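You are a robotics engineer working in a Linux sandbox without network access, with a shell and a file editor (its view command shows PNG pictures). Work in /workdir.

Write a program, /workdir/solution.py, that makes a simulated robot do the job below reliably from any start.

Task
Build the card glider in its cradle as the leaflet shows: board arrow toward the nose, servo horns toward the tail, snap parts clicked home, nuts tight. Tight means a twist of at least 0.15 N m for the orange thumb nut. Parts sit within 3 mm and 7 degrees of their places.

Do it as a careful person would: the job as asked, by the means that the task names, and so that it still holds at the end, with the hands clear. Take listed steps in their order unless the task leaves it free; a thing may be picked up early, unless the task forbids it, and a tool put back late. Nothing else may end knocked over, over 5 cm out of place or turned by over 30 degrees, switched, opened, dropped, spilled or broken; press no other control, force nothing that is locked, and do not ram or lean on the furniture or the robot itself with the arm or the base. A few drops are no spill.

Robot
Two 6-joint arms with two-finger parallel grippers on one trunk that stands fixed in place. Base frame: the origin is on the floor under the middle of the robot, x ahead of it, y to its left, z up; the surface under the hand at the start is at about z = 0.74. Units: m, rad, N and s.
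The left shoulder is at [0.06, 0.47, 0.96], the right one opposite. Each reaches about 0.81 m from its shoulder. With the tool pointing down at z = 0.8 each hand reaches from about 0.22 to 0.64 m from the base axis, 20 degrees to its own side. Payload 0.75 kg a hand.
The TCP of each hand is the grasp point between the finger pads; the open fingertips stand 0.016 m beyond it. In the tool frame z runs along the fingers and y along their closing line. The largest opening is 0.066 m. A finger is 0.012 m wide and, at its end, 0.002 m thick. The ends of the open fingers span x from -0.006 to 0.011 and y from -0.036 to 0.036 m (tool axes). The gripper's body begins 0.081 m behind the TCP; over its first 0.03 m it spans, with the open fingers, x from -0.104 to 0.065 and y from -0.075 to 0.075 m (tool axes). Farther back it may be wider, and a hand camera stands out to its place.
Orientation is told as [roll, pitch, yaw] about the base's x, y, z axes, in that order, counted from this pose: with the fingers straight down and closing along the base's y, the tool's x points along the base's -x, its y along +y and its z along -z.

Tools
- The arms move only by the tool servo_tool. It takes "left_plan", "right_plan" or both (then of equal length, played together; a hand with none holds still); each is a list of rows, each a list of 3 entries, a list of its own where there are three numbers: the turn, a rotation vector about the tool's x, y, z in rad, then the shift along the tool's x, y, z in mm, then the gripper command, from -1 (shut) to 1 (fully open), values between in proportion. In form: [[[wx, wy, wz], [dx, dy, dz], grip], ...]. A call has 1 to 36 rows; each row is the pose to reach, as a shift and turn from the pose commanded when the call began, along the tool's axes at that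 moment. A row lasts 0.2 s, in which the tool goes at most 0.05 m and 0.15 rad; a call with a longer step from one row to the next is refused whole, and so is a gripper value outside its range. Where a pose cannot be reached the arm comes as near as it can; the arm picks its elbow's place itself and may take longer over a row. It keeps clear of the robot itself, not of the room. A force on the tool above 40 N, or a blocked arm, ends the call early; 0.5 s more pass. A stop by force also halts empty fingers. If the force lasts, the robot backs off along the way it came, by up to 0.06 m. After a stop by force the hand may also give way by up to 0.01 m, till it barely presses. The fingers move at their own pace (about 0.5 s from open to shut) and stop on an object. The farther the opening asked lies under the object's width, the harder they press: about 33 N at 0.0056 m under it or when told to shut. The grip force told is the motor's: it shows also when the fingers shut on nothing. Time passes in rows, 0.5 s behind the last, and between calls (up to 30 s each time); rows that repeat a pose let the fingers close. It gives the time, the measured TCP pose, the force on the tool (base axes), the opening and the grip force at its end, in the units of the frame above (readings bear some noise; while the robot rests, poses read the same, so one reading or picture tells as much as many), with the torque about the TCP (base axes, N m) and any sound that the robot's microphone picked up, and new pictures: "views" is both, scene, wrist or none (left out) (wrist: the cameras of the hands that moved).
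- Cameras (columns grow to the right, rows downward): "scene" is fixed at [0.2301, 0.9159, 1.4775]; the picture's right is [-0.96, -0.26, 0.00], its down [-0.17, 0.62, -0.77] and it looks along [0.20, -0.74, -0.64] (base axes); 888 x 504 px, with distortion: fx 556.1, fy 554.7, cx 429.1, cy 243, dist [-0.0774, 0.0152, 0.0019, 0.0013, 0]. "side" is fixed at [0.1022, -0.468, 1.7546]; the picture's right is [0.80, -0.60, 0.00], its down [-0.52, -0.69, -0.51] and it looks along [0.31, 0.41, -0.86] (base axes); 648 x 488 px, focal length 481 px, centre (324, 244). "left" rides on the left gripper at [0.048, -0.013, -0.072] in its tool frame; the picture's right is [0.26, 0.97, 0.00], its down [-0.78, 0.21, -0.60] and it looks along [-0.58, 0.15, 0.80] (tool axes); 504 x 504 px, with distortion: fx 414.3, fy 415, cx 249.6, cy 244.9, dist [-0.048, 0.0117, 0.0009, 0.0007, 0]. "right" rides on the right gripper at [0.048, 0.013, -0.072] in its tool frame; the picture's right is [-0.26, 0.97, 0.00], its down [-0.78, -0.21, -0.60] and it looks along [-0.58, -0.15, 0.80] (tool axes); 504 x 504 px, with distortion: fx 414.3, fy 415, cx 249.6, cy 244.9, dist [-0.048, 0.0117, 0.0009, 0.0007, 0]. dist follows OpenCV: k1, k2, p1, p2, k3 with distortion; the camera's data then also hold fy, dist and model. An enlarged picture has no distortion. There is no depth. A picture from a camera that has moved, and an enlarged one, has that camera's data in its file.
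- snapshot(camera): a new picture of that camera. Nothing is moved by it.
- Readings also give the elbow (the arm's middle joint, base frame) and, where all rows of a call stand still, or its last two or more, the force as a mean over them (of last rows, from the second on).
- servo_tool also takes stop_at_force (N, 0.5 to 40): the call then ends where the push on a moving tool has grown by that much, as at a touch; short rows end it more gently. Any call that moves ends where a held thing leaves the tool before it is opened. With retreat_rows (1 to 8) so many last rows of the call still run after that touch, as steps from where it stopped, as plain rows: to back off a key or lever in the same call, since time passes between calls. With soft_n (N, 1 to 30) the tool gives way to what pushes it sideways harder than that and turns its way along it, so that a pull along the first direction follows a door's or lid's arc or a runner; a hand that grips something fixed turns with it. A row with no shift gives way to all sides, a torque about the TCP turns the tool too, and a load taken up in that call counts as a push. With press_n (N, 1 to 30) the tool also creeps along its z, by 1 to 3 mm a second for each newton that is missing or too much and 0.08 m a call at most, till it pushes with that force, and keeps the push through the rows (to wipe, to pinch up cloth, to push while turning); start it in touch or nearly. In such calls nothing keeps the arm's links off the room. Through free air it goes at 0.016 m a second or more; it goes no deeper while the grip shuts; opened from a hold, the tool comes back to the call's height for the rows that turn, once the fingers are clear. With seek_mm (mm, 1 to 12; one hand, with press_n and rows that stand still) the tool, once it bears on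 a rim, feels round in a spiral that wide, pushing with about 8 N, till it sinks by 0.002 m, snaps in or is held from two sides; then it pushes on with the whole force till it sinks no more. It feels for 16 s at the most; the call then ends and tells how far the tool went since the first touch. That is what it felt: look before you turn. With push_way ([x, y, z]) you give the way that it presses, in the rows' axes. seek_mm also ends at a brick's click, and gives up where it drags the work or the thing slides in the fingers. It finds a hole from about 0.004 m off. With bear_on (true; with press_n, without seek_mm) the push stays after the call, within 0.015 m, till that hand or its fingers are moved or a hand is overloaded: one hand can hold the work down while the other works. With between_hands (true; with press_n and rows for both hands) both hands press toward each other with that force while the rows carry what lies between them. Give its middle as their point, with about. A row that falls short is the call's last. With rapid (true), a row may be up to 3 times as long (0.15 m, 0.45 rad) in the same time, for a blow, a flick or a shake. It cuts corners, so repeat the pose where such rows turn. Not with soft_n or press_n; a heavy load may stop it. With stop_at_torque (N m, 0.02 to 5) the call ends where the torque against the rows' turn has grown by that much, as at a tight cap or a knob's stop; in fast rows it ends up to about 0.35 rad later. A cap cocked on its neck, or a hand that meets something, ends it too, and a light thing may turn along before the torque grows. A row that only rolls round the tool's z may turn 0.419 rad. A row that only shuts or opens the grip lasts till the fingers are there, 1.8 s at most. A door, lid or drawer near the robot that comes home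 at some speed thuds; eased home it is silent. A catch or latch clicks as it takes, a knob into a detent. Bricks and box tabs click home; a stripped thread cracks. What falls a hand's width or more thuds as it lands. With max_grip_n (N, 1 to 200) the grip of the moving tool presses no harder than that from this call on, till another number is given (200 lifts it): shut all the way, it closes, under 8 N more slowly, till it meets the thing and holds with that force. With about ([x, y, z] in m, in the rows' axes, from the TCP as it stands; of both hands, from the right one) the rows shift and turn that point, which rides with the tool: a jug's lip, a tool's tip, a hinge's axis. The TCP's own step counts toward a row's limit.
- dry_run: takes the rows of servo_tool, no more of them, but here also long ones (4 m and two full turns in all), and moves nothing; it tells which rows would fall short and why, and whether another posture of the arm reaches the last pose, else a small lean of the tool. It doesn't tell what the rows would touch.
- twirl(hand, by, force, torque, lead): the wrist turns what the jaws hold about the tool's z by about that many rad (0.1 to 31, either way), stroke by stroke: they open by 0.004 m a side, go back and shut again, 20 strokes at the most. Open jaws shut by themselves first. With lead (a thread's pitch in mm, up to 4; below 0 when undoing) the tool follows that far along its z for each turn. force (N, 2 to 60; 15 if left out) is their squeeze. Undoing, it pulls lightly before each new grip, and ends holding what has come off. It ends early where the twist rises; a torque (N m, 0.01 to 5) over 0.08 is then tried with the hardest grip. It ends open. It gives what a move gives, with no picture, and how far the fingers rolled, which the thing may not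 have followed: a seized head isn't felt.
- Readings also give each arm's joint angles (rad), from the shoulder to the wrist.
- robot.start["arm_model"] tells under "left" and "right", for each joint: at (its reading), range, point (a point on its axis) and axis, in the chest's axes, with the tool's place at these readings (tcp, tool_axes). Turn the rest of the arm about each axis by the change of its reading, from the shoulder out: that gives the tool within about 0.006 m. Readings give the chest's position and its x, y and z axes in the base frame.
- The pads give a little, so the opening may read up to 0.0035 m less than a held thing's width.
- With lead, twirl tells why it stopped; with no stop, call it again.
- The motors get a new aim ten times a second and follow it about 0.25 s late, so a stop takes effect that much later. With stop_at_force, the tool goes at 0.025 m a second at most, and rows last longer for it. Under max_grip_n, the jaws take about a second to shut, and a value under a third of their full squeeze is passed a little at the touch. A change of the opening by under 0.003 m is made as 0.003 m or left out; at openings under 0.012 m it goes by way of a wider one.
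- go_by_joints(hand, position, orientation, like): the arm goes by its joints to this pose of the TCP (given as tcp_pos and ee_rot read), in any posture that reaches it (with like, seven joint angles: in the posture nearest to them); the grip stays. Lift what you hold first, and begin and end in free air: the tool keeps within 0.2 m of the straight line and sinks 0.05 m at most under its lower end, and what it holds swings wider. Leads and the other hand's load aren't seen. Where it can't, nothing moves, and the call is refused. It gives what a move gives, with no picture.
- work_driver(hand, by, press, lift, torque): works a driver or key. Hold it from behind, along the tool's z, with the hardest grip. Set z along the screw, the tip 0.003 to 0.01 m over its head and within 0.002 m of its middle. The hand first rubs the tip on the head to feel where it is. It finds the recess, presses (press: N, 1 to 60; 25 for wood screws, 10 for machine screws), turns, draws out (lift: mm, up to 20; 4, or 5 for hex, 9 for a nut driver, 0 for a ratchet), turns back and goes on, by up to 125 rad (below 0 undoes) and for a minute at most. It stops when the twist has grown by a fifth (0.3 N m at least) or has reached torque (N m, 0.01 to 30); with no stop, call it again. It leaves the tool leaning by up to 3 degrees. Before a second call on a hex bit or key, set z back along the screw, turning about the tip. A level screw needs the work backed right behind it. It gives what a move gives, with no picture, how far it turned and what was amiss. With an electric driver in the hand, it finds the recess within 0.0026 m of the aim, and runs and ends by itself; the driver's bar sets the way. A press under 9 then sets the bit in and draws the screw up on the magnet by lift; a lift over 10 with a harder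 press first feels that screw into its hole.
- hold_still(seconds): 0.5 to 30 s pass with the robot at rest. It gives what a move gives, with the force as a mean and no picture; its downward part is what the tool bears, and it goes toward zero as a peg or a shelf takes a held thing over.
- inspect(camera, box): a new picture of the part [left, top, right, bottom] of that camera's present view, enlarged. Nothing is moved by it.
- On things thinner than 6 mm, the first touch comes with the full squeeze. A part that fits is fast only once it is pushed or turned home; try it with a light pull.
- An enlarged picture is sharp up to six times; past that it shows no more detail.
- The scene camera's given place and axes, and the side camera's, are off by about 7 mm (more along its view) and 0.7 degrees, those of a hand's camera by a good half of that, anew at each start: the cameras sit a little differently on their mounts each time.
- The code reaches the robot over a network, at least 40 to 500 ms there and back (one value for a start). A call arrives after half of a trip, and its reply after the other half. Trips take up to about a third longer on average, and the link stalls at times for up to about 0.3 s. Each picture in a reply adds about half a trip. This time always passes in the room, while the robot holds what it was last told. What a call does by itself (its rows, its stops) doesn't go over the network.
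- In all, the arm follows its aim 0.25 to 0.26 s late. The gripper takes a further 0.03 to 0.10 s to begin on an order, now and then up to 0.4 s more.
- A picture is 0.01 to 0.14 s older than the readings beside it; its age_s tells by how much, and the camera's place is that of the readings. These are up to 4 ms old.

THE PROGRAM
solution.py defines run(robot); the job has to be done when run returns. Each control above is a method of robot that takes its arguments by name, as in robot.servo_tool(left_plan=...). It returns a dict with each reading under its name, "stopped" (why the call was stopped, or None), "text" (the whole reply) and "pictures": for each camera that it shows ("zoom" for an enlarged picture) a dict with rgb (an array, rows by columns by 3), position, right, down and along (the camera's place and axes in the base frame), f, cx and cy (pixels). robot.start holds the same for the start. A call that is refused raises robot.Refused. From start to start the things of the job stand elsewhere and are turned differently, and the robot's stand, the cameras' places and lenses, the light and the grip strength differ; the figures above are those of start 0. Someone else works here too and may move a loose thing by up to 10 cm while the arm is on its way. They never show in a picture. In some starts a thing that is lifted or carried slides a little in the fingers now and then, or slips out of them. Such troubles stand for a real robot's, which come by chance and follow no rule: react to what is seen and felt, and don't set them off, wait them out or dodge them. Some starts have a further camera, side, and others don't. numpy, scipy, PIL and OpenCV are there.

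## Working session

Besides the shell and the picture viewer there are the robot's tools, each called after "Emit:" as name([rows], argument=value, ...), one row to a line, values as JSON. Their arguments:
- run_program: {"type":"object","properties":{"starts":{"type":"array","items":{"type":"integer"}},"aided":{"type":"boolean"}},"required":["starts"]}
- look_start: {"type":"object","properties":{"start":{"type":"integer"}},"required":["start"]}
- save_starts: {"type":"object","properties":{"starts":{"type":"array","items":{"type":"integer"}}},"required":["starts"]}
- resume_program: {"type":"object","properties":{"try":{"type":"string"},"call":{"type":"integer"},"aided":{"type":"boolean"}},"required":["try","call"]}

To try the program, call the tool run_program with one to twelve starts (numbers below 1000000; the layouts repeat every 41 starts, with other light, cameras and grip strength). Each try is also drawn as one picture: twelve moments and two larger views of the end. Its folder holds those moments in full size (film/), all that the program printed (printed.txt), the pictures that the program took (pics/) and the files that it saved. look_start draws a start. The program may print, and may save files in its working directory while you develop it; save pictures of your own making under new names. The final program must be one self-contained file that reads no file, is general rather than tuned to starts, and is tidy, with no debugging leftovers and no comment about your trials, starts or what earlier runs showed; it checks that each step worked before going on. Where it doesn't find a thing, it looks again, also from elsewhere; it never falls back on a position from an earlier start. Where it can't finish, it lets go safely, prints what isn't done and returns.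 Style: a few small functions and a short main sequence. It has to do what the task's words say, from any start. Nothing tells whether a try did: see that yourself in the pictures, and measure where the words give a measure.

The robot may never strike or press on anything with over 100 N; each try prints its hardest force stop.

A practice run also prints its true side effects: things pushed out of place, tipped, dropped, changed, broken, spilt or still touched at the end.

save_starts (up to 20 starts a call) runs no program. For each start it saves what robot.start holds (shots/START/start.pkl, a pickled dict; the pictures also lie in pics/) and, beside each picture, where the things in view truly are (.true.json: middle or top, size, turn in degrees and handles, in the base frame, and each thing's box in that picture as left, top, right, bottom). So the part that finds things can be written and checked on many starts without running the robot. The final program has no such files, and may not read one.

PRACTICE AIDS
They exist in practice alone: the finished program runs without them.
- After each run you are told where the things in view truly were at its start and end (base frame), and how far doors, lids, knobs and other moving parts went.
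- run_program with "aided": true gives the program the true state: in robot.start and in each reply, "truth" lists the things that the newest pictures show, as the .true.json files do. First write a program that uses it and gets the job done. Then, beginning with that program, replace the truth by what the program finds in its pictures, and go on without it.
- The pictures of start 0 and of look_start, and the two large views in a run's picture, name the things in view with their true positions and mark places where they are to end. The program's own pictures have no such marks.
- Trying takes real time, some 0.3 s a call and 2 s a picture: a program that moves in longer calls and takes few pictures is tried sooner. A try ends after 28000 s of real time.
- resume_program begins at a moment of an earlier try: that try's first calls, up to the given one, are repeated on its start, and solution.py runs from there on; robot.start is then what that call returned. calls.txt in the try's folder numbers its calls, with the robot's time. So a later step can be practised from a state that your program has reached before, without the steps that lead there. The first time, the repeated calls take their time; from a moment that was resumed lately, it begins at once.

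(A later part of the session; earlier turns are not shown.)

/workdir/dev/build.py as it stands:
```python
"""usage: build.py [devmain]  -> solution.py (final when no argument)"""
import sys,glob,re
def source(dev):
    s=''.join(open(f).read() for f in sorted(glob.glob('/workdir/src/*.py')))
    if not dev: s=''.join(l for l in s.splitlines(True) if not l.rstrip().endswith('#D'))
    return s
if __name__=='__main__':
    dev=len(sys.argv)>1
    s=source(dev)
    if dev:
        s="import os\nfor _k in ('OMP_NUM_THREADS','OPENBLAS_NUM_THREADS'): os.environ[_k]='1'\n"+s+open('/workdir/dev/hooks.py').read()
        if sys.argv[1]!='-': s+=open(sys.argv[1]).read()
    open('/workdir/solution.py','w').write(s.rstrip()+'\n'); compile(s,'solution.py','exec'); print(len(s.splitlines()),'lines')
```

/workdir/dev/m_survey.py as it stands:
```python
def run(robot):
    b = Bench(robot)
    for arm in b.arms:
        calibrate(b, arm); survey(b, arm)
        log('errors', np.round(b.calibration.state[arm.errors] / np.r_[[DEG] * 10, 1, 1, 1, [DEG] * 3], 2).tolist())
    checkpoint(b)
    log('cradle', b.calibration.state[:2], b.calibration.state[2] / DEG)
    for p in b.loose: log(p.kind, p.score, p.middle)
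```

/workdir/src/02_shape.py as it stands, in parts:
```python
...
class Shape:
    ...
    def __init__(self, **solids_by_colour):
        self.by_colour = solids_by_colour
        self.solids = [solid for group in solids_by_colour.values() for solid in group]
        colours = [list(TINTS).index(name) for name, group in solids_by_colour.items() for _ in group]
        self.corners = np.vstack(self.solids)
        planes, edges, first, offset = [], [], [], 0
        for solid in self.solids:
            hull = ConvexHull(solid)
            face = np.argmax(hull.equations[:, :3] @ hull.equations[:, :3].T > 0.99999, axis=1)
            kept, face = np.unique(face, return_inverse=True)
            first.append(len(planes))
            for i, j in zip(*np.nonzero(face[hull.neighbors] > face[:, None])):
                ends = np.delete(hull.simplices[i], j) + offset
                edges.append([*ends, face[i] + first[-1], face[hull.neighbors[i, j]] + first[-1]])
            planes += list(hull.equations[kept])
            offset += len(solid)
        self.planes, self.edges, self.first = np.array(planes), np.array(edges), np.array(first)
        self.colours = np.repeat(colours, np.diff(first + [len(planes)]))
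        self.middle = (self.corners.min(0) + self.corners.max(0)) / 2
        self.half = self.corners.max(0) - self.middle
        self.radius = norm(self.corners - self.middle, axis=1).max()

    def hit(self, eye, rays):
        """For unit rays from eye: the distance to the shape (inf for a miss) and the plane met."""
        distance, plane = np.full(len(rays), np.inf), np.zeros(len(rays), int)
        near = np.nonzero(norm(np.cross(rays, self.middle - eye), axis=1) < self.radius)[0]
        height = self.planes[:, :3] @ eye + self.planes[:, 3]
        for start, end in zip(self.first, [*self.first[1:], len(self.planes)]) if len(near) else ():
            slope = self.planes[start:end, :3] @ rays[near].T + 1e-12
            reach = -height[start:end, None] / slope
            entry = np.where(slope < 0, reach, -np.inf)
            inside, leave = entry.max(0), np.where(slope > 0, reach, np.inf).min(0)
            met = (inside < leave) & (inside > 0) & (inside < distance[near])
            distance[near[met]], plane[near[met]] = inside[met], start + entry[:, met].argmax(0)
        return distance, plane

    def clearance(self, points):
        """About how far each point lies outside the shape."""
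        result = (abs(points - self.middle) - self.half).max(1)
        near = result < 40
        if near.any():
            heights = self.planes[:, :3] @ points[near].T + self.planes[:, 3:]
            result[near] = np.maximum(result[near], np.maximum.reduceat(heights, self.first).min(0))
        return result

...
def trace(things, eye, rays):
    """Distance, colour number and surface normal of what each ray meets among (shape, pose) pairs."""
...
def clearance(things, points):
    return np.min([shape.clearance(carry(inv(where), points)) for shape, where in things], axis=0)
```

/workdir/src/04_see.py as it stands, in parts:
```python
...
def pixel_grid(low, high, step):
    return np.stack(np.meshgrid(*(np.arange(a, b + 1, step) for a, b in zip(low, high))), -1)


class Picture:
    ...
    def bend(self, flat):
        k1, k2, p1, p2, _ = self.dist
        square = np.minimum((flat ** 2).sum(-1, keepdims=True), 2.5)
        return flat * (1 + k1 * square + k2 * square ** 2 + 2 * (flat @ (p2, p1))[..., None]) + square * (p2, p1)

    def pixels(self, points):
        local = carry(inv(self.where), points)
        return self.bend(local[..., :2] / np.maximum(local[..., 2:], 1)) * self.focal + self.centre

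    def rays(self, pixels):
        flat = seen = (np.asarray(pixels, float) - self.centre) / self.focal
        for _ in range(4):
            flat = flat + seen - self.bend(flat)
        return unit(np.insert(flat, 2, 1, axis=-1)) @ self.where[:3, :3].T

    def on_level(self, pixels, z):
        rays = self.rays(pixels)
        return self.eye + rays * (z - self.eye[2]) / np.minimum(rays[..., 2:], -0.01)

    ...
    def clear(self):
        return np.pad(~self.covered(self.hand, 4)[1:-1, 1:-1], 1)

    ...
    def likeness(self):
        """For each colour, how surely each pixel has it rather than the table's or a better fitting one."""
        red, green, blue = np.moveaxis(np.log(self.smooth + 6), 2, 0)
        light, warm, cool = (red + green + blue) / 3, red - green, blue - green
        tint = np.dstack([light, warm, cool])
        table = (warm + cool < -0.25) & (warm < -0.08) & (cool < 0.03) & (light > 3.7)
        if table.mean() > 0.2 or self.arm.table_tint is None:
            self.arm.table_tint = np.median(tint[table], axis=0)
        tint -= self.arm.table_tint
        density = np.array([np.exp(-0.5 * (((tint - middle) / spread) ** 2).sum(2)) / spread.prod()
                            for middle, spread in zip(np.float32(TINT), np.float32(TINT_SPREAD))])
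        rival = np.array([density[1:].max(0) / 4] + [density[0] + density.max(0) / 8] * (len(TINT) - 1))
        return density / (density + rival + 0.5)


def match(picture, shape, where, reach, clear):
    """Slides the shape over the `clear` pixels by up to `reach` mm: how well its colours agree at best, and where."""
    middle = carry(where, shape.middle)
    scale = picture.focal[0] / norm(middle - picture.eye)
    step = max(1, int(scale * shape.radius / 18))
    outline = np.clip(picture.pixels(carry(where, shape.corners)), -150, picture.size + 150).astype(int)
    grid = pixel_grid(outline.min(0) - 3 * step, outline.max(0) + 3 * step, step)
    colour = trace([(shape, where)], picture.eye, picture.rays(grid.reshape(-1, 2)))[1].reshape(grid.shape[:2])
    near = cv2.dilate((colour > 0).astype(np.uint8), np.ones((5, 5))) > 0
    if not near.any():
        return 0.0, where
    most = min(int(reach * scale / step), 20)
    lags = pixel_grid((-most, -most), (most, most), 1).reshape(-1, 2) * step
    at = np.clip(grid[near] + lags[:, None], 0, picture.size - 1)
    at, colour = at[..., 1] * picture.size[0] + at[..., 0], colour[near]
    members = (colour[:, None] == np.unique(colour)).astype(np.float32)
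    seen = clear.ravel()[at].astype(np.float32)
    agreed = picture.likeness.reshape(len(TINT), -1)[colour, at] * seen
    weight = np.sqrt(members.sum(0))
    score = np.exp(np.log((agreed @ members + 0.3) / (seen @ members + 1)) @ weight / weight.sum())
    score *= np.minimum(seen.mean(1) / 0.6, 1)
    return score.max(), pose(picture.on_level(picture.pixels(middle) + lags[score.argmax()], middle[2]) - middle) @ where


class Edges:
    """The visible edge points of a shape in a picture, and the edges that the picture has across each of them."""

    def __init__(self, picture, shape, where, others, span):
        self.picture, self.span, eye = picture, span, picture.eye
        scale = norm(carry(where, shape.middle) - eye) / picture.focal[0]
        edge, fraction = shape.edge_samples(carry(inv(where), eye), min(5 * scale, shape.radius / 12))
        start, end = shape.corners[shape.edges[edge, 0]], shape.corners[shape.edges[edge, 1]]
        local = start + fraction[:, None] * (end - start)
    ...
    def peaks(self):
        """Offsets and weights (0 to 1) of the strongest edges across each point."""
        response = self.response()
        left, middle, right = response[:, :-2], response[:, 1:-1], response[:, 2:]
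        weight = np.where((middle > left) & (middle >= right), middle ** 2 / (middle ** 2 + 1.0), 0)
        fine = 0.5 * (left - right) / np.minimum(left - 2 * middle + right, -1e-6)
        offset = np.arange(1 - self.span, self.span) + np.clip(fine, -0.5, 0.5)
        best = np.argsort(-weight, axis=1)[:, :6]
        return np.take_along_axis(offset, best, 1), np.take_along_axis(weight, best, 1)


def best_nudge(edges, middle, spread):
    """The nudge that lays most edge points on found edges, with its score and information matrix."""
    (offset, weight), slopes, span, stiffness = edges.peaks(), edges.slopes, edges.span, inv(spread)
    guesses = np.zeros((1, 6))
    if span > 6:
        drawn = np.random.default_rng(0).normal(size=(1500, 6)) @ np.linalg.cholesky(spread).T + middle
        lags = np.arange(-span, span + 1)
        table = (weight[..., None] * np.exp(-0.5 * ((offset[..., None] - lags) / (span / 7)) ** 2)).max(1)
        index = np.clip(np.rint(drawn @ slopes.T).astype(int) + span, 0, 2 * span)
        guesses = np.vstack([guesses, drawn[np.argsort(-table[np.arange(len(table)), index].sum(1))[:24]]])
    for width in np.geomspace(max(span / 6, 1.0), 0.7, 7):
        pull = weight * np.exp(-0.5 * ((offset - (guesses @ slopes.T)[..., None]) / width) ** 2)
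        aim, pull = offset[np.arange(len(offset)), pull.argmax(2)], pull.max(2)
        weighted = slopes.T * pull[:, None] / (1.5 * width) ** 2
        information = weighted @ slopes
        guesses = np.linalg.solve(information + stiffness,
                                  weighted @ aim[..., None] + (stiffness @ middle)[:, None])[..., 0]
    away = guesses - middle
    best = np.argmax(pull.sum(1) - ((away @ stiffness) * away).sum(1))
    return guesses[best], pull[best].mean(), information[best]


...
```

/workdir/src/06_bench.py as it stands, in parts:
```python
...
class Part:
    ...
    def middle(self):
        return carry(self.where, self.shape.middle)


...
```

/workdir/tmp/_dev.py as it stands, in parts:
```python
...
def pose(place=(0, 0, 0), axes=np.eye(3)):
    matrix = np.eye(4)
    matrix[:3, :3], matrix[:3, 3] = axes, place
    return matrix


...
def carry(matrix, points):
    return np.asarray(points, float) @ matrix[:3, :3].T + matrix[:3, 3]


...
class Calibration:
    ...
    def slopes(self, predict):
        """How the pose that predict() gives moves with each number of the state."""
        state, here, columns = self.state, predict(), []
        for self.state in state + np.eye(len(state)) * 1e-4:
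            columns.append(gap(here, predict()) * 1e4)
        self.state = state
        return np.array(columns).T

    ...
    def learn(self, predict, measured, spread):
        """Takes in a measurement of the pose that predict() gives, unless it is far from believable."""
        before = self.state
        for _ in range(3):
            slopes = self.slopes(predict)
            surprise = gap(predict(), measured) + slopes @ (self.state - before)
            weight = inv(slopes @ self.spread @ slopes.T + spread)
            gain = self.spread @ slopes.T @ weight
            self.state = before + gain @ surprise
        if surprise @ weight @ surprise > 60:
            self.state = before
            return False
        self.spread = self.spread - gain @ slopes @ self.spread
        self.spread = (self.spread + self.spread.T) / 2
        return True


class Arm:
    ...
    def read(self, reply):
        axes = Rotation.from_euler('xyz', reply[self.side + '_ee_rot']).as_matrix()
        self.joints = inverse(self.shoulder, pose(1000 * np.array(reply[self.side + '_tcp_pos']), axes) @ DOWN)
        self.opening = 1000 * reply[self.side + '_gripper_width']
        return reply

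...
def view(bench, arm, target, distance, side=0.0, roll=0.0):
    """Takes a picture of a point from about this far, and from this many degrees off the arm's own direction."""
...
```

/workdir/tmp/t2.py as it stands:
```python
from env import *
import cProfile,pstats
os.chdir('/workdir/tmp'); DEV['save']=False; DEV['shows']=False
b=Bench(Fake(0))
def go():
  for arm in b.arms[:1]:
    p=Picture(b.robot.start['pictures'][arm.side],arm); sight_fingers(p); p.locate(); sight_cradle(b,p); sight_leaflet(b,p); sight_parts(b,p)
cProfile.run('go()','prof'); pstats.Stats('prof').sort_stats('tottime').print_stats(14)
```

```bash
cd /workdir; python - <<'E'
p='/workdir/src/04_see.py'; s=open(p).read()
a=s.index("    step = max(1, int(scale * shape.radius / 18))"); b=s.index("class Edges")
s=s[:a]+'''    step = max(1, int(scale * shape.radius / 18))
    most = min(int(reach * scale / step), 20) * step
    outline = np.clip(picture.pixels(carry(where, shape.corners)), -150, picture.size + 150).astype(int)
    low, high = outline.min(0) - 3 * step, outline.max(0) + 3 * step
    grid, field = pixel_grid(low, high, step), pixel_grid(low - most, high + most, step).astype(np.float32)
    colour = trace([(shape, where)], picture.eye, picture.rays(grid.reshape(-1, 2)))[1].reshape(grid.shape[:2])
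    near = cv2.dilate((colour > 0).astype(np.uint8), np.ones((5, 5))) > 0
    if not near.any():
        return 0.0, where
    seen = cv2.remap(clear.view(np.uint8), field, None, cv2.INTER_NEAREST).astype(np.float32)
    agreement, weights, shown = 0, 0, 0
    for tint in np.unique(colour[near]):
        members = (near & (colour == tint)).astype(np.float32)
        agreed = cv2.remap(picture.likeness[tint], field, None, cv2.INTER_NEAREST) * seen
        agreed, counted = (cv2.matchTemplate(values, members, cv2.TM_CCORR) for values in (agreed, seen))
        weight = np.sqrt(members.sum())
        agreement, weights, shown = agreement + weight * np.log((agreed + 0.3) / (counted + 1)), weights + weight, shown + counted
    score = np.exp(agreement / weights) * np.minimum(shown / near.sum() / 0.6, 1)
    lag = np.array(np.unravel_index(score.argmax(), score.shape))[::-1] * step - most
    return float(score.max()), pose(picture.on_level(picture.pixels(middle) + lag, middle[2]) - middle) @ where


'''+s[b:]
s=s.replace("""        square = np.minimum((flat ** 2).sum(-1, keepdims=True), 2.5)
""","""        square = np.minimum(flat ** 2 @ (1, 1), 2.5)[..., None]
""")
s=s.replace("for _ in range(4):\n            flat","for _ in range(3):\n            flat")
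s=s.replace("""        tint -= self.arm.table_tint
        density = np.array([np.exp(-0.5 * (((tint - middle) / spread) ** 2).sum(2)) / spread.prod()
""","""        tint -= self.arm.table_tint
        density = np.array([np.exp(-0.5 * (tint - middle) ** 2 @ spread ** -2) / spread.prod()
""")
s=s.replace("""        pull = weight * np.exp(-0.5 * ((offset - (guesses @ slopes.T)[..., None]) / width) ** 2)
        aim, pull = offset[np.arange(len(offset)), pull.argmax(2)], pull.max(2)
""","""        pull = weight * np.exp(np.float32(-0.5 / width ** 2) * (offset - np.float32(guesses @ slopes.T)[..., None]) ** 2)
        aim, pull = offset[np.arange(len(offset)), pull.argmax(2)], pull.max(2)
""")
s=s.replace("offset = np.arange(1 - self.span, self.span) + np.clip","offset = np.arange(1 - self.span, self.span, dtype=np.float32) + np.clip")
s=s.replace("return np.take_along_axis(offset, best, 1), np.take_along_axis(weight, best, 1)","return (np.take_along_axis(np.float32(values), best, 1) for values in (offset, weight))")
open(p,'w').write(s)
p='/workdir/src/02_shape.py'; s=open(p).read()
a=s.index("        near = np.nonzero(norm(np.cross(rays"); b=s.index("    def clearance(self")
s=s[:a]+'''        height, toward = self.planes[:, :3] @ eye + self.planes[:, 3], self.centres - eye
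        aimed = (toward @ rays.T) ** 2 > ((toward ** 2).sum(1) - self.radii ** 2)[:, None]
        for solid in np.flatnonzero(aimed.any(1)):
            start, end, near = self.first[solid], self.last[solid], np.flatnonzero(aimed[solid])
            slope = self.planes[start:end, :3] @ rays[near].T + 1e-12
            reach = -height[start:end, None] / slope
            entry = np.where(slope < 0, reach, -np.inf)
            inside, leave = entry.max(0), np.where(slope > 0, reach, np.inf).min(0)
            met = (inside < leave) & (inside > 0) & (inside < distance[near])
            distance[near[met]], plane[near[met]] = inside[met], start + entry[:, met].argmax(0)
        return distance, plane

'''+s[b:]
s=s.replace("""        self.planes, self.edges, self.first = np.array(planes), np.array(edges), np.array(first)
        self.colours = np.repeat(colours, np.diff(first + [len(planes)]))
""","""        self.planes, self.edges = np.array(planes), np.array(edges)
        self.first, self.last = np.array(first), np.array(first[1:] + [len(planes)])
        self.colours = np.repeat(colours, self.last - self.first)
        self.centres = np.array([solid.mean(0) for solid in self.solids])
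        self.radii = np.array([norm(solid - solid.mean(0), axis=1).max() for solid in self.solids])
""")
open(p,'w').write(s)
E
dev/py tmp/t2.py | cut -c1-170
```

```text
   0 p000     0s fingers left 0.76 368 [1.83 1.29 -0.54 | 0.16 0.94 -0.12]
   0 p000     0s cradle left 0.71 1148 [-46.42 7.53 2.46 | 0.29 -1.40 -1.60] prior 121.51
   0 p000     0s leaflet 0.51 248 [684.67 237.64 740.11 | -0.09 0.01 -3.95]
   0 p000     0s   blob orange [480.7  220.38] 279.32 [('fin', np.float32(0.26)), ('nut', np.float32(0.41))]
   0 p000     0s   blob orange [ 84.35 321.28] 167.57 [('nut', 0.0)]
   0 p000     0s   blob orange [165.47 339.33] 154.47 [('nut', 0.0)]
   0 p000     0s   blob orange [156.25 373.25] 219.47 [('fin', 0.0), ('nut', 0.0)]
   0 p000     0s   blob orange [234.51 387.82] 273.09 [('fin', 0.0), ('nut', 0.0)]
   0 p000     0s   blob white [197.84   3.89] 141.41 [('board', np.float32(0.58)), ('servo', np.float32(0.37))]
   0 p000     0s   blob white [383.98  36.68] 190.81 [('board', 0.0), ('servo', np.float32(0.67))]
   0 p000     0s   blob white [431.28 129.24] 4767.70 [('boom', np.float32(0.62))]
   0 p000     0s   blob white [500.04 116.35] 67.49 [('board', 0.0), ('servo', 0.0)]
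   0 p000     0s   blob white [381.79 190.96] 168.89 [('board', 0.0), ('servo', 0.0)]
   0 p000     0s   blob white [370.95 226.64] 252.94 [('tailplane', 0.0), ('board', 0.0)]
   0 p000     0s   blob white [135.44 236.78] 128.65 [('board', 0.0), ('servo', np.float32(0.5))]
   0 p000     0s   blob white [324.78 308.66] 134.43 [('board', 0.0), ('servo', np.float32(0.65))]
   0 p000     0s   blob white [394.94 363.24] 46.13 [('board', 0.0), ('servo', np.float32(0.3))]
   0 p000     0s   blob white [371.59 371.32] 93.22 [('board', 0.0), ('servo', np.float32(0.33))]
   0 p000     0s   blob black [480.52 159.71] 317.08 [('hatch', 0.0)]
   0 p000     0s   blob black [388.3  357.24] 866.81 [('hatch', np.float32(0.62))]
Fri Dec 25 09:24:03 2026    prof

         783121 function calls (781329 primitive calls) in 16.565 seconds

   Ordered by: internal time
   List reduced from 377 to 14 due to restriction <14>

   ncalls  tottime  percall  cumtime  percall filename:lineno(function)
     4734    4.345    0.001    4.345    0.001 {matchTemplate}
     1506    2.082    0.001    2.771    0.002 /workdir/tmp/_dev.py:157(hit)
      115    1.634    0.014    3.198    0.028 /workdir/tmp/_dev.py:462(best_nudge)
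    36474    1.173    0.000    1.173    0.000 {method 'reduce' of 'numpy.ufunc' objects}
     8142    1.038    0.000    1.038    0.000 /workdir/tmp/_dev.py:338(bend)
      606    0.523    0.001    9.763    0.016 /workdir/tmp/_dev.py:389(match)
      842    0.322    0.000    3.363    0.004 /workdir/tmp/_dev.py:206(trace)
        1    0.282    0.282    0.375    0.375 /workdir/tmp/_dev.py:373(likeness)
     3318    0.270    0.000    0.270    0.000 {remap}
     1965    0.250    0.000    1.607    0.001 /workdir/tmp/_dev.py:347(rays)
     9982    0.217    0.000    0.217    0.000 {method 'argmax' of 'numpy.ndarray' objects}
     7397    0.202    0.000    0.211    0.000 /workdir/tmp/_dev.py:50(carry)
```

```bash
cd /workdir; python dev/build.py dev/m_survey.py
```

```text
1037 lines
```

Emit:
run_program(starts=[0,1,2,3,4,5])

```text
start 0: the program ran to its end; ended at 139 s after 48 calls; force stops 0; side effects: none; picture: runs/010_start0/film.png
truly, at the start (base frame, m): glider battery middle [0.661, -0.182, 0.751], turned -75.0 degrees; glider receiver middle [0.31, 0.012, 0.75], turned -78.0 degrees; card tailplane middle [0.339, 0.427, 0.745], turned 78.0 degrees; glider servo middle [0.617, 0.332, 0.757], turned 27.0 degrees; glider servo middle [0.568, 0.009, 0.757], turned 29.0 degrees; glider servo middle [0.558, 0.081, 0.757], turned -82.0 degrees; glider servo middle [0.309, 0.245, 0.757], turned -95.0 degrees; left card wing middle [0.601, -0.358, 0.745], turned 123.0 degrees; right card wing middle [0.405, -0.202, 0.745], turned -172.0 degrees; glider control board middle [0.326, 0.106, 0.745], turned 105.0 degrees; glider tail boom middle [0.41, 0.332, 0.754], turned -2.0 degrees; card tail fin middle [0.489, 0.471, 0.746], turned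 136.0 degrees; glider nose middle [0.567, -0.117, 0.752], turned -180.0 degrees; clear glider hatch middle [0.694, 0.473, 0.751], turned -42.0 degrees; orange thumb nut middle [0.305, -0.414, 0.749], turned 128.0 degrees; orange thumb nut middle [0.334, -0.345, 0.749], turned 118.0 degrees
truly, at the end (base frame, m): glider battery middle [0.661, -0.182, 0.751], turned -75.0 degrees; glider receiver middle [0.31, 0.012, 0.75], turned -78.0 degrees; card tailplane middle [0.339, 0.427, 0.745], turned 78.0 degrees; glider servo middle [0.617, 0.332, 0.757], turned 27.0 degrees; glider servo middle [0.568, 0.009, 0.757], turned 29.0 degrees; glider servo middle [0.309, 0.245, 0.757], turned -95.0 degrees; left card wing middle [0.601, -0.358, 0.745], turned 123.0 degrees; right card wing middle [0.405, -0.202, 0.745], turned -172.0 degrees; glider control board middle [0.326, 0.106, 0.745], turned 105.0 degrees; glider tail boom middle [0.41, 0.332, 0.754], turned -2.0 degrees; card tail fin middle [0.489, 0.471, 0.746], turned 136.0 degrees; glider nose middle [0.567, -0.117, 0.752], turned -180.0 degrees; clear glider hatch middle [0.694, 0.473, 0.751], turned -42.0 degrees; orange thumb nut middle [0.305, -0.414, 0.749], turned 128.0 degrees; orange thumb nut middle [0.334, -0.345, 0.749], turned 118.0 degrees
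1.23 [('hatch', np.float32(0.53))]
  40 p016   124s swing right False 0 122.21
  41 p016   128s    >> servo_tool None right joints allow a turn about the tool's z of: [3.316, -2.618]
  42 p016   129s    >> servo_tool None right joints allow a turn about the tool's z of: [3.316, -2.618]
  42 p017   129s swing right False 0 137.35
  43 p017   131s    >> servo_tool None right joints allow a turn about the tool's z of: [3.316, -2.618]
  44 p017   132s    >> servo_tool None right joints allow a turn about the tool's z of: [3.316, -2.618]
  44 p018   132s swing right False 0 80.25
  45 p018   135s    >> servo_tool None right joints allow a turn about the tool's z of: [3.316, -2.618]
  46 p018   135s    >> servo_tool None right joints allow a turn about the tool's z of: [3.316, -2.618]
  46 p019   135s   blob orange [289.44 210.89] 521.13 [('nut', np.float32(0.51))]
  46 p019   135s   blob orange [360.11 248.13] 576.65 [('nut', np.float32(0.53))]
  46 p019   135s swing right False 0 38.38
  47 p019   138s    >> servo_tool None right joints allow a turn about the tool's z of: [3.316, -2.618]
  48 p019   139s    >> servo_tool None right joints allow a turn about the tool's z of: [3.316, -2.618]
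  48 p020   139s   blob orange [118.6   95.73] 687.04 [('nut', np.float32(0.53))]
  48 p020   139s   blob orange [166.22 174.64] 571.57 [('nut', np.float32(0.53))]
  48 p020   139s   blob black [14.46 25.32] 1363.95 [('hatch', 0.0)]
  48 p020   139s errors [-1.61, -0.13, 0.01, 5.05, 0.38, 2.39, 0.05, -0.16, -0.03, -0.34, 0.82, 0.3, 2.31, 0.23, 0.41, -0.07]
  48 p020   139s CHECKPOINT  real 237 cpu 58
  48 p020   139s cradle [459.35  62.84] -90.07
  48 p020   139s receiver 0.68 [307.51  13.28 750.92]
  48 p020   139s nose 0.69 [ 565.53 -114.58  752.  ]
  48 p020   139s servo 0.70 [307.39 246.67 756.89]
  48 p020   139s board 0.71 [324.68 106.29 744.5 ]
  48 p020   139s right wing 0.79 [ 403.79 -200.01  744.06]
  48 p020   139s battery 0.72 [ 657.37 -179.    751.13]
  48 p020   139s servo 0.67 [566.18  10.17 756.85]
  48 p020   139s left wing 0.71 [ 597.08 -353.07  745.8 ]
  48 p020   139s fin 0.77 [486.73 472.1  746.16]
  48 p020   139s servo 0.67 [615.06 332.78 756.72]
  48 p020   139s hatch 0.60 [694.57 472.45 750.11]
  48 p020   139s tailplane 0.83 [337.45 427.31 744.14]
  48 p020   139s boom 0.91 [408.53 333.24 753.61]
  48 p020   139s servo 0.71 [557.6   84.95 757.24]
  48 p020   139s nut 0.53 [ 332.87 -341.16  750.24]
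  48 p020   139s nut 0.53 [ 302.75 -411.62  750.79]

start 1: the program ran to its end; ended at 158 s after 48 calls; force stops 0; side effects: none; picture: runs/010_start1/film.png
truly, at the start (base frame, m): glider battery middle [0.281, -0.335, 0.751], turned 130.0 degrees; glider receiver middle [0.516, 0.069, 0.75], turned 1.0 degrees; card tailplane middle [0.378, 0.404, 0.745], turned -8.0 degrees; glider servo middle [0.432, 0.282, 0.757], turned 174.0 degrees; glider servo middle [0.302, 0.037, 0.757], turned 48.0 degrees; glider servo middle [0.295, -0.061, 0.757], turned -40.0 degrees; glider servo middle [0.305, 0.13, 0.757], turned 76.0 degrees; left card wing middle [0.477, -0.237, 0.745], turned -78.0 degrees; right card wing middle [0.271, -0.215, 0.745], turned 119.0 degrees; glider control board middle [0.636, 0.34, 0.745], turned -166.0 degrees; glider tail boom middle [0.482, 0.438, 0.762], turned -96.0 degrees; card tail fin middle [0.271, 0.31, 0.746], turned 25.0 degrees; glider nose middle [0.486, -0.4, 0.752], turned 133.0 degrees; clear glider hatch middle [0.592, 0.536, 0.751], turned -112.0 degrees; orange thumb nut middle [0.508, -0.095, 0.749], turned 176.0 degrees; orange thumb nut middle [0.621, -0.292, 0.749], turned -71.0 degrees
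truly, at the end (base frame, m): glider battery middle [0.281, -0.335, 0.751], turned 130.0 degrees; glider receiver middle [0.516, 0.069, 0.75], turned 1.0 degrees; card tailplane middle [0.378, 0.404, 0.745], turned -8.0 degrees; glider servo middle [0.432, 0.282, 0.757], turned 174.0 degrees; glider servo middle [0.302, 0.037, 0.757], turned 48.0 degrees; glider servo middle [0.295, -0.061, 0.757], turned -40.0 degrees; glider servo middle [0.305, 0.13, 0.757], turned 76.0 degrees; left card wing middle [0.477, -0.237, 0.745], turned -78.0 degrees; right card wing middle [0.271, -0.215, 0.745], turned 119.0 degrees; glider control board middle [0.636, 0.34, 0.745], turned -166.0 degrees; glider tail boom middle [0.482, 0.438, 0.762], turned -96.0 degrees; card tail fin middle [0.271, 0.31, 0.746], turned 25.0 degrees; glider nose middle [0.486, -0.4, 0.752], turned 133.0 degrees; clear glider hatch middle [0.592, 0.536, 0.751], turned -112.0 degrees; orange thumb nut middle [0.508, -0.095, 0.749], turned 176.0 degrees; orange thumb nut middle [0.621, -0.292, 0.749], turned -71.0 degrees
017   142s swing right False 0 91.76
  43 p017   147s    >> servo_tool None right joints allow a turn about the tool's z of: [3.316, -2.618]
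  44 p017   148s    >> servo_tool None right joints allow a turn about the tool's z of: [3.316, -2.618]
  44 p018   148s   blob orange [416.81 257.76] 568.68 [('nut', np.float32(0.49))]
  44 p018   148s   blob white [128.46 177.35] 21.11 [('servo', 0.0)]
  44 p018   148s   blob white [150.28 355.69] 89.13 [('servo', 0.0)]
  44 p018   148s   blob white [498.2 391.1] 129.40 [('servo', np.float32(0.27))]
  44 p018   148s swing right False 0 78.79
  45 p018   152s    >> servo_tool None right joints allow a turn about the tool's z of: [3.316, -2.618]
  46 p018   153s    >> servo_tool None right joints allow a turn about the tool's z of: [3.316, -2.618]
  46 p019   153s   blob white [122.88 424.89] 208.13 [('servo', 0.0)]
  46 p019   153s   blob white [122.05 488.86] 123.22 [('servo', 0.0)]
  46 p019   153s swing right False 0 38.30
  47 p019   157s    >> servo_tool None right joints allow a turn about the tool's z of: [3.316, -2.618]
  48 p019   158s    >> servo_tool None right joints allow a turn about the tool's z of: [3.316, -2.618]
  48 p020   158s   blob orange [259.42 432.95] 657.67 [('nut', np.float32(0.54))]
  48 p020   158s   blob black [470.24 375.07] 606.53 [('hatch', 0.0)]
  48 p020   158s errors [0.25, 0.56, -0.71, 0.52, -0.12, 3.65, -0.23, 0.1, -0.11, 0.23, 2.64, 3.27, 1.78, 0.28, 0.06, 0.41]
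  48 p020   158s CHECKPOINT  real 281 cpu 70
  48 p020   158s cradle [409.62  14.14] -89.98
  48 p020   158s battery 0.71 [ 287.76 -326.55  752.62]
  48 p020   158s nut 0.56 [514.14 -87.01 746.62]
  48 p020   158s servo 0.69 [308.49 138.12 756.55]
  48 p020   158s boom 0.58 [177.47 -58.78 753.56]
  48 p020   158s servo 0.67 [300.01 -53.94 756.87]
  48 p020   158s right wing 0.77 [ 276.12 -208.11  745.04]
  48 p020   158s left wing 0.67 [ 483.65 -228.88  744.55]
  48 p020   158s receiver 0.66 [519.1   81.93 750.28]
  48 p020   158s nut 0.60 [ 628.92 -282.03  745.1 ]
  48 p020   158s boom 0.48 [ 710.77 -195.69  752.92]
  48 p020   158s boom 0.85 [479.65 451.24 760.3 ]
  48 p020   158s servo 0.72 [430.6  294.68 756.04]
  48 p020   158s board 0.73 [633.6  354.82 743.44]
  48 p020   158s hatch 0.63 [585.63 550.11 747.57]
  48 p020   158s fin 0.77 [264.62 318.23 744.38]
  48 p020   158s tailplane 0.81 [371.52 412.47 742.42]
  48 p020   158s servo 0.61 [302.95  40.91 756.85]
  48 p020   158s nose 0.77 [ 488.81 -395.67  752.37]

start 2: the program ran to its end; ended at 148 s after 48 calls; force stops 0; side effects: none; picture: runs/010_start2/film.png
truly, at the start (base frame, m): glider battery middle [0.398, -0.39, 0.751], turned 166.0 degrees; glider receiver middle [0.485, 0.13, 0.75], turned -141.0 degrees; card tailplane middle [0.336, 0.382, 0.745], turned 167.0 degrees; glider servo middle [0.234, 0.334, 0.757], turned 17.0 degrees; glider servo middle [0.541, 0.207, 0.757], turned 13.0 degrees; glider servo middle [0.278, 0.189, 0.757], turned -92.0 degrees; glider servo middle [0.287, 0.031, 0.757], turned 70.0 degrees; left card wing middle [0.585, -0.255, 0.745], turned -84.0 degrees; right card wing middle [0.308, -0.22, 0.745], turned -42.0 degrees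; glider control board middle [0.585, 0.073, 0.745], turned 81.0 degrees; glider tail boom middle [0.412, 0.35, 0.762], turned -90.0 degrees; card tail fin middle [0.334, 0.132, 0.75], turned 161.0 degrees; glider nose middle [0.499, -0.373, 0.752], turned -55.0 degrees; clear glider hatch middle [0.619, 0.437, 0.751], turned -138.0 degrees; orange thumb nut middle [0.272, -0.105, 0.749], turned -3.0 degrees; orange thumb nut middle [0.332, -0.352, 0.749], turned 28.0 degrees
truly, at the end (base frame, m): glider battery middle [0.398, -0.39, 0.751], turned 166.0 degrees; glider receiver middle [0.485, 0.13, 0.75], turned -141.0 degrees; card tailplane middle [0.336, 0.382, 0.745], turned 167.0 degrees; glider servo middle [0.234, 0.334, 0.757], turned 17.0 degrees; glider servo middle [0.541, 0.207, 0.757], turned 13.0 degrees; glider servo middle [0.278, 0.189, 0.757], turned -92.0 degrees; glider servo middle [0.287, 0.031, 0.757], turned 70.0 degrees; left card wing middle [0.585, -0.255, 0.745], turned -84.0 degrees; right card wing middle [0.308, -0.22, 0.745], turned -42.0 degrees; glider control board middle [0.585, 0.073, 0.745], turned 81.0 degrees; glider tail boom middle [0.412, 0.35, 0.762], turned -90.0 degrees; card tail fin middle [0.334, 0.132, 0.75], turned 161.0 degrees; glider nose middle [0.499, -0.373, 0.752], turned -55.0 degrees; clear glider hatch middle [0.619, 0.437, 0.751], turned -138.0 degrees; orange thumb nut middle [0.272, -0.105, 0.749], turned -3.0 degrees; orange thumb nut middle [0.332, -0.352, 0.749], turned 28.0 degrees
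 about the tool's z of: [3.142, -2.793]
  44 p017   140s    >> servo_tool None right joints allow a turn about the tool's z of: [3.142, -2.793]
  44 p018   140s   blob black [ 97.73 376.89] 1323.43 [('hatch', 0.0)]
  44 p018   140s swing right False 0 77.85
  45 p018   143s    >> servo_tool None right joints allow a turn about the tool's z of: [3.142, -2.793]
  46 p018   144s    >> servo_tool None right joints allow a turn about the tool's z of: [3.142, -2.793]
  46 p019   144s   blob blue [297.35 307.75] 2184.93 [('battery', np.float32(0.64))]
  46 p019   144s   blob orange [345.54 244.59] 525.47 [('nut', np.float32(0.55))]
  46 p019   144s   blob black [ 71.78 475.42] 1200.60 [('hatch', 0.0)]
  46 p019   144s swing right False 0 38.23
  47 p019   147s    >> servo_tool None right joints allow a turn about the tool's z of: [3.142, -2.793]
  48 p019   148s    >> servo_tool None right joints allow a turn about the tool's z of: [3.142, -2.793]
  48 p020   148s   blob blue [ 67.32 176.32] 782.59 [('battery', np.float32(0.37))]
  48 p020   148s   blob orange [159.3  167.46] 564.91 [('nut', np.float32(0.55))]
  48 p020   148s   blob orange [403.38 279.38] 584.84 [('nut', np.float32(0.51))]
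  48 p020   148s   blob white [246.86   9.  ] 110.21 [('servo', np.float32(0.28))]
  48 p020   148s errors [-0.19, 0.44, -0.37, -0.22, 0.47, -3.8, -0.14, 0.07, -0.11, -0.06, 2.65, 4.81, 1.81, 0.25, -0.1, -0.34]
  48 p020   148s CHECKPOINT  real 273 cpu 71
  48 p020   148s cradle [411.84 -40.82] -90.27
  48 p020   148s fin 0.73 [341.81 135.22 746.4 ]
  48 p020   148s boom 0.57 [ 201.17 -110.03  754.35]
  48 p020   148s right wing 0.73 [ 319.49 -216.07  745.09]
  48 p020   148s board 0.66 [594.7   79.49 744.17]
  48 p020   148s hatch 0.57 [624.2 444.  750.3]
  48 p020   148s servo 0.66 [239.   336.08 757.27]
  48 p020   148s tailplane 0.70 [341.03 385.91 744.58]
  48 p020   148s boom 0.47 [406.51 653.7  753.59]
  48 p020   148s boom 0.47 [185.74 383.41 762.39]
  48 p020   148s boom 0.70 [417.93 339.96 761.11]
  48 p020   148s servo 0.64 [547.59 212.95 757.12]
  48 p020   148s receiver 0.68 [486.88 128.92 749.68]
  48 p020   148s nut 0.57 [ 273.98 -105.3   749.61]
  48 p020   148s servo 0.66 [289.32  31.06 756.63]
  48 p020   148s servo 0.66 [281.39 189.83 756.31]
  48 p020   148s left wing 0.83 [ 586.06 -257.44  743.54]
  48 p020   148s nose 0.81 [ 499.78 -374.82  750.81]
  48 p020   148s battery 0.64 [ 397.93 -392.45  750.97]
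  48 p020   148s nut 0.55 [ 332.35 -353.83  749.36]

start 3: the program ran to its end; ended at 140 s after 47 calls; force stops 0; side effects: none; picture: runs/010_start3/film.png
truly, at the start (base frame, m): glider battery middle [0.625, -0.277, 0.751], turned 135.0 degrees; glider receiver middle [0.578, 0.198, 0.75], turned -148.0 degrees; card tailplane middle [0.351, 0.562, 0.745], turned 87.0 degrees; glider servo middle [0.34, 0.169, 0.757], turned 27.0 degrees; glider servo middle [0.341, 0.279, 0.757], turned -120.0 degrees; glider servo middle [0.58, 0.141, 0.757], turned 19.0 degrees; glider servo middle [0.366, 0.391, 0.757], turned -67.0 degrees; left card wing middle [0.563, -0.056, 0.745], turned -13.0 degrees; right card wing middle [0.423, -0.201, 0.745], turned -6.0 degrees; glider control board middle [0.549, 0.312, 0.745], turned -152.0 degrees; glider tail boom middle [0.524, 0.444, 0.754], turned 133.0 degrees; card tail fin middle [0.261, 0.382, 0.745], turned -71.0 degrees; glider nose middle [0.364, -0.393, 0.752], turned 158.0 degrees; clear glider hatch middle [0.682, 0.473, 0.751], turned -110.0 degrees; orange thumb nut middle [0.477, -0.342, 0.749], turned 85.0 degrees; orange thumb nut middle [0.547, -0.309, 0.749], turned 143.0 degrees
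truly, at the end (base frame, m): glider battery middle [0.625, -0.277, 0.751], turned 135.0 degrees; glider receiver middle [0.578, 0.198, 0.75], turned -148.0 degrees; card tailplane middle [0.351, 0.562, 0.745], turned 87.0 degrees; glider servo middle [0.34, 0.169, 0.757], turned 27.0 degrees; glider servo middle [0.341, 0.279, 0.757], turned -120.0 degrees; glider servo middle [0.58, 0.141, 0.757], turned 19.0 degrees; glider servo middle [0.366, 0.391, 0.757], turned -67.0 degrees; left card wing middle [0.563, -0.056, 0.745], turned -13.0 degrees; right card wing middle [0.423, -0.201, 0.745], turned -6.0 degrees; glider control board middle [0.549, 0.312, 0.745], turned -152.0 degrees; glider tail boom middle [0.524, 0.444, 0.754], turned 133.0 degrees; card tail fin middle [0.261, 0.382, 0.745], turned -71.0 degrees; glider nose middle [0.364, -0.393, 0.752], turned 158.0 degrees; clear glider hatch middle [0.682, 0.473, 0.751], turned -110.0 degrees; orange thumb nut middle [0.477, -0.342, 0.749], turned 85.0 degrees; orange thumb nut middle [0.547, -0.309, 0.749], turned 143.0 degrees
7.85 165.58] 568.52 [('nut', np.float32(0.42))]
  41 p017   127s swing right False 0 110.20
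  42 p017   130s    >> servo_tool None right joints allow a turn about the tool's z of: [3.316, -2.793]
  43 p017   131s    >> servo_tool None right joints allow a turn about the tool's z of: [3.316, -2.793]
  43 p018   131s   blob orange [387.76 100.52] 580.55 [('nose', np.float32(0.22)), ('nut', np.float32(0.43))]
  43 p018   131s   blob white [174.37 164.61] 67.24 [('servo', 0.0)]
  43 p018   131s swing right False 0 79.32
  44 p018   135s    >> servo_tool None right joints allow a turn about the tool's z of: [3.316, -2.793]
  45 p018   135s    >> servo_tool None right joints allow a turn about the tool's z of: [3.316, -2.793]
  45 p019   135s   blob orange [297.15 284.83] 3184.54 [('nose', np.float32(0.64))]
  45 p019   135s   blob orange [337.32 391.57] 670.70 [('nose', np.float32(0.17)), ('nut', np.float32(0.45))]
  45 p019   135s   blob orange [360.43 453.52] 792.17 [('nose', 0.0), ('nut', np.float32(0.46))]
  45 p019   135s swing right False 0 38.95
  46 p019   140s    >> servo_tool None right joints allow a turn about the tool's z of: [3.316, -2.793]
  47 p019   140s    >> servo_tool None right joints allow a turn about the tool's z of: [3.316, -2.793]
  47 p020   140s   blob orange [ 93.84 164.83] 3065.73 [('nose', np.float32(0.74))]
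  47 p020   140s   blob white [3.64 6.41] 86.19 [('servo', 0.0)]
  47 p020   140s   blob black [14.15 25.06] 1204.52 [('hatch', 0.0)]
  47 p020   140s errors [0.68, 0.58, -0.87, -1.76, 0.17, -0.87, -0.15, 0.24, 0.04, 0.32, 2.79, 2.05, -0.82, -0.19, -0.66, -0.03]
  47 p020   140s CHECKPOINT  real 249 cpu 62
  47 p020   140s cradle [460.45  61.33] -89.97
  47 p020   140s right wing 0.79 [ 428.1  -194.26  743.96]
  47 p020   140s left wing 0.72 [568.4  -49.92 743.1 ]
  47 p020   140s receiver 0.67 [580.47 206.49 750.75]
  47 p020   140s battery 0.71 [ 628.99 -266.45  750.27]
  47 p020   140s board 0.71 [552.23 321.31 744.59]
  47 p020   140s servo 0.66 [583.03 149.35 756.95]
  47 p020   140s boom 0.81 [524.37 453.8  752.36]
  47 p020   140s hatch 0.62 [682.42 482.07 746.75]
  47 p020   140s servo 0.55 [363.67 398.17 757.35]
  47 p020   140s tailplane 0.79 [348.64 568.88 743.06]
  47 p020   140s fin 0.72 [261.63 389.44 745.39]
  47 p020   140s servo 0.68 [342.06 286.2  757.43]
  47 p020   140s servo 0.68 [340.81 176.36 757.08]
  47 p020   140s nut 0.48 [ 547.58 -307.2   750.11]
  47 p020   140s nose 0.74 [ 366.78 -391.87  752.08]

start 4: the program ran to its end; ended at 156 s after 50 calls; force stops 0; side effects: none; picture: runs/010_start4/film.png
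truly, at the start (base frame, m): glider battery middle [0.324, -0.44, 0.751], turned -160.0 degrees; glider receiver middle [0.515, -0.287, 0.75], turned 6.0 degrees; card tailplane middle [0.334, 0.452, 0.745], turned 31.0 degrees; glider servo middle [0.305, 0.136, 0.757], turned 155.0 degrees; glider servo middle [0.287, 0.025, 0.757], turned 0.0 degrees; glider servo middle [0.617, 0.108, 0.757], turned 116.0 degrees; glider servo middle [0.403, 0.231, 0.757], turned -116.0 degrees; left card wing middle [0.589, -0.15, 0.745], turned 17.0 degrees; right card wing middle [0.351, -0.208, 0.745], turned 100.0 degrees; glider control board middle [0.604, 0.193, 0.745], turned 73.0 degrees; glider tail boom middle [0.472, 0.395, 0.754], turned -85.0 degrees; card tail fin middle [0.285, 0.213, 0.746], turned 84.0 degrees; glider nose middle [0.594, -0.359, 0.752], turned 38.0 degrees; clear glider hatch middle [0.637, 0.402, 0.751], turned 123.0 degrees; orange thumb nut middle [0.306, -0.097, 0.749], turned 113.0 degrees; orange thumb nut middle [0.341, -0.351, 0.749], turned -76.0 degrees
truly, at the end (base frame, m): glider battery middle [0.324, -0.44, 0.751], turned -160.0 degrees; glider receiver middle [0.515, -0.287, 0.75], turned 6.0 degrees; card tailplane middle [0.334, 0.452, 0.745], turned 31.0 degrees; glider servo middle [0.305, 0.136, 0.757], turned 155.0 degrees; glider servo middle [0.287, 0.025, 0.757], turned 0.0 degrees; glider servo middle [0.617, 0.108, 0.757], turned 116.0 degrees; glider servo middle [0.403, 0.231, 0.757], turned -116.0 degrees; left card wing middle [0.589, -0.15, 0.745], turned 17.0 degrees; right card wing middle [0.351, -0.208, 0.745], turned 100.0 degrees; glider control board middle [0.604, 0.193, 0.745], turned 73.0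 degrees; glider tail boom middle [0.472, 0.395, 0.754], turned -85.0 degrees; card tail fin middle [0.285, 0.213, 0.746], turned 84.0 degrees; glider nose middle [0.594, -0.359, 0.752], turned 38.0 degrees; clear glider hatch middle [0.637, 0.402, 0.751], turned 123.0 degrees; orange thumb nut middle [0.306, -0.097, 0.749], turned 113.0 degrees; orange thumb nut middle [0.341, -0.351, 0.749], turned -76.0 degrees
ut the tool's z of: [3.142, -2.793]
  46 p018   147s    >> servo_tool None right joints allow a turn about the tool's z of: [3.142, -2.793]
  46 p019   147s   blob black [115.44 408.15] 948.88 [('hatch', 0.0)]
  46 p019   147s swing right False 0 82.41
  47 p019   150s    >> servo_tool None right joints allow a turn about the tool's z of: [3.142, -2.793]
  48 p019   151s    >> servo_tool None right joints allow a turn about the tool's z of: [3.142, -2.793]
  48 p020   151s   blob red [388.64 424.94] 1449.58 [('receiver', np.float32(0.58))]
  48 p020   151s   blob blue [257.54 235.01] 2042.56 [('battery', np.float32(0.58))]
  48 p020   151s   blob orange [349.52 259.69] 572.10 [('nut', np.float32(0.48))]
  48 p020   151s   blob orange [390.43 428.21] 165.61 [('nut', 0.0)]
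  48 p020   151s swing right False 0 38.83
  49 p020   155s    >> servo_tool None right joints allow a turn about the tool's z of: [3.142, -2.793]
  50 p020   156s    >> servo_tool None right joints allow a turn about the tool's z of: [3.142, -2.793]
  50 p021   156s   blob red [124.43 357.95] 522.41 [('receiver', np.float32(0.58))]
  50 p021   156s   blob blue [ 79.58 107.4 ] 2785.30 [('battery', np.float32(0.62))]
  50 p021   156s   blob orange [155.83 188.03] 585.83 [('nut', np.float32(0.48))]
  50 p021   156s   blob orange [387.02 314.82] 502.14 [('nut', np.float32(0.5))]
  50 p021   156s   blob black [193.12 468.8 ] 394.28 [('hatch', 0.0)]
  50 p021   156s errors [-0.52, 0.25, -0.33, 2.78, -1.3, -1.59, -0.06, 0.03, -0.07, -0.07, 0.41, -0.11, -4.87, 0.02, 0.08, 0.37]
  50 p021   156s CHECKPOINT  real 290 cpu 73
  50 p021   156s cradle [462.94 -35.07] -89.49
  50 p021   156s fin 0.67 [282.33 213.23 747.36]
  50 p021   156s right wing 0.78 [ 346.2  -207.7   745.52]
  50 p021   156s board 0.66 [601.39 193.84 744.28]
  50 p021   156s left wing 0.77 [ 583.96 -148.62  743.36]
  50 p021   156s boom 0.70 [468.18 396.9  753.59]
  50 p021   156s hatch 0.57 [633.24 403.18 748.66]
  50 p021   156s tailplane 0.77 [328.99 453.63 745.37]
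  50 p021   156s servo 0.69 [288.9   28.88 757.3 ]
  50 p021   156s servo 0.69 [305.91 138.96 757.81]
  50 p021   156s servo 0.66 [403.48 235.28 757.3 ]
  50 p021   156s receiver 0.61 [ 519.62 -280.71  751.87]
  50 p021   156s servo 0.67 [617.   113.28 757.55]
  50 p021   156s nose 0.76 [ 599.95 -353.02  751.85]
  50 p021   156s nut 0.48 [ 345.91 -347.12  749.58]
  50 p021   156s battery 0.62 [ 330.26 -436.36  750.86]
  50 p021   156s nut 0.50 [309.68 -92.86 748.17]

start 5: the program ran to its end; ended at 143 s after 48 calls; force stops 0; side effects: none; picture: runs/010_start5/film.png
truly, at the start (base frame, m): glider battery middle [0.37, -0.38, 0.751], turned 178.0 degrees; glider receiver middle [0.228, -0.014, 0.75], turned -156.0 degrees; card tailplane middle [0.304, 0.482, 0.745], turned 104.0 degrees; glider servo middle [0.423, 0.289, 0.757], turned -124.0 degrees; glider servo middle [0.53, 0.039, 0.757], turned 148.0 degrees; glider servo middle [0.245, 0.376, 0.757], turned 105.0 degrees; glider servo middle [0.256, 0.297, 0.757], turned -47.0 degrees; left card wing middle [0.549, -0.192, 0.745], turned 47.0 degrees; right card wing middle [0.272, -0.12, 0.745], turned -110.0 degrees; glider control board middle [0.622, -0.055, 0.745], turned 95.0 degrees; glider tail boom middle [0.441, 0.414, 0.762], turned -93.0 degrees; card tail fin middle [0.352, 0.299, 0.746], turned 3.0 degrees; glider nose middle [0.474, -0.423, 0.752], turned -86.0 degrees; clear glider hatch middle [0.601, 0.384, 0.751], turned -141.0 degrees; orange thumb nut middle [0.28, -0.318, 0.749], turned 36.0 degrees; orange thumb nut middle [0.341, -0.228, 0.749], turned 161.0 degrees
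truly, at the end (base frame, m): glider battery middle [0.37, -0.38, 0.751], turned 178.0 degrees; glider receiver middle [0.228, -0.014, 0.75], turned -156.0 degrees; card tailplane middle [0.304, 0.482, 0.745], turned 104.0 degrees; glider servo middle [0.423, 0.289, 0.757], turned -124.0 degrees; glider servo middle [0.53, 0.039, 0.757], turned 148.0 degrees; glider servo middle [0.245, 0.376, 0.757], turned 105.0 degrees; glider servo middle [0.256, 0.297, 0.757], turned -47.0 degrees; left card wing middle [0.549, -0.192, 0.745], turned 47.0 degrees; right card wing middle [0.272, -0.12, 0.745], turned -110.0 degrees; glider control board middle [0.622, -0.055, 0.745], turned 95.0 degrees; glider tail boom middle [0.441, 0.414, 0.762], turned -93.0 degrees; card tail fin middle [0.352, 0.299, 0.746], turned 3.0 degrees; glider nose middle [0.474, -0.423, 0.752], turned -86.0 degrees; clear glider hatch middle [0.601, 0.384, 0.751], turned -141.0 degrees; orange thumb nut middle [0.28, -0.318, 0.749], turned 36.0 degrees; orange thumb nut middle [0.341, -0.228, 0.749], turned 161.0 degrees
1))]
  44 p018   133s   blob white [142.76 368.94] 24.95 [('servo', 0.0)]
  44 p018   133s swing right False 0 81.54
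  45 p018   136s    >> servo_tool None right joints allow a turn about the tool's z of: [3.316, -2.618]
  46 p018   137s    >> servo_tool None right joints allow a turn about the tool's z of: [3.316, -2.618]
  46 p019   137s   blob blue [312.8  286.23] 2122.48 [('battery', np.float32(0.59))]
  46 p019   137s   blob orange [385.98 198.21] 460.44 [('nut', np.float32(0.42))]
  46 p019   137s   blob white [276.45  76.6 ] 51.91 [('servo', np.float32(0.21))]
  46 p019   137s   blob white [121.52 413.59] 35.17 [('servo', 0.0)]
  46 p019   137s   blob white [121.05 460.85] 29.73 [('servo', 0.0)]
  46 p019   137s swing right False 0 38.06
  47 p019   142s    >> servo_tool None right joints allow a turn about the tool's z of: [3.316, -2.618]
  48 p019   142s    >> servo_tool None right joints allow a turn about the tool's z of: [3.316, -2.618]
  48 p020   142s   blob blue [103.37 177.04] 1961.91 [('battery', np.float32(0.68))]
  48 p020   142s   blob orange [221.3  147.17] 564.82 [('nut', np.float32(0.46))]
  48 p020   142s   blob orange [258.35 258.19] 519.41 [('nut', np.float32(0.46))]
  48 p020   142s   blob white [256.93  17.74] 34.61 [('servo', np.float32(0.26))]
  48 p020   142s   blob white [122.44 436.19] 28.10 [('servo', 0.0)]
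  48 p020   142s   blob black [328.83 490.47] 754.13 [('hatch', 0.0)]
  48 p020   142s errors [-0.14, 0.35, -0.08, -0.29, -0.88, 2.12, -0.11, 0.01, -0.1, -0.03, -0.16, 0.28, -5.11, -0.31, -0.52, 0.13]
  48 p020   142s CHECKPOINT  real 262 cpu 65
  48 p020   142s cradle [414.67   9.16] -89.71
  48 p020   142s receiver 0.63 [230.14 -15.83 750.43]
  48 p020   142s fin 0.76 [354.04 296.59 745.86]
  48 p020   142s nut 0.53 [ 343.31 -234.21  745.1 ]
  48 p020   142s nut 0.57 [ 281.34 -325.04  744.94]
  48 p020   142s right wing 0.77 [ 273.68 -122.68  743.82]
  48 p020   142s board 0.65 [625.16 -61.47 743.67]
  48 p020   142s left wing 0.76 [ 551.37 -197.9   744.88]
  48 p020   142s boom 0.84 [445.91 408.41 762.49]
  48 p020   142s servo 0.69 [427.18 283.57 757.37]
  48 p020   142s servo 0.65 [262.91 292.86 757.26]
  48 p020   142s servo 0.61 [252.05 372.1  756.42]
  48 p020   142s tailplane 0.86 [311.2  479.05 745.98]
  48 p020   142s hatch 0.62 [612.24 379.08 751.22]
  48 p020   142s hatch 0.51 [601.96 384.97 749.28]
  48 p020   142s nose 0.75 [ 478.27 -425.5   751.25]
  48 p020   142s battery 0.68 [ 373.85 -380.09  751.36]
```

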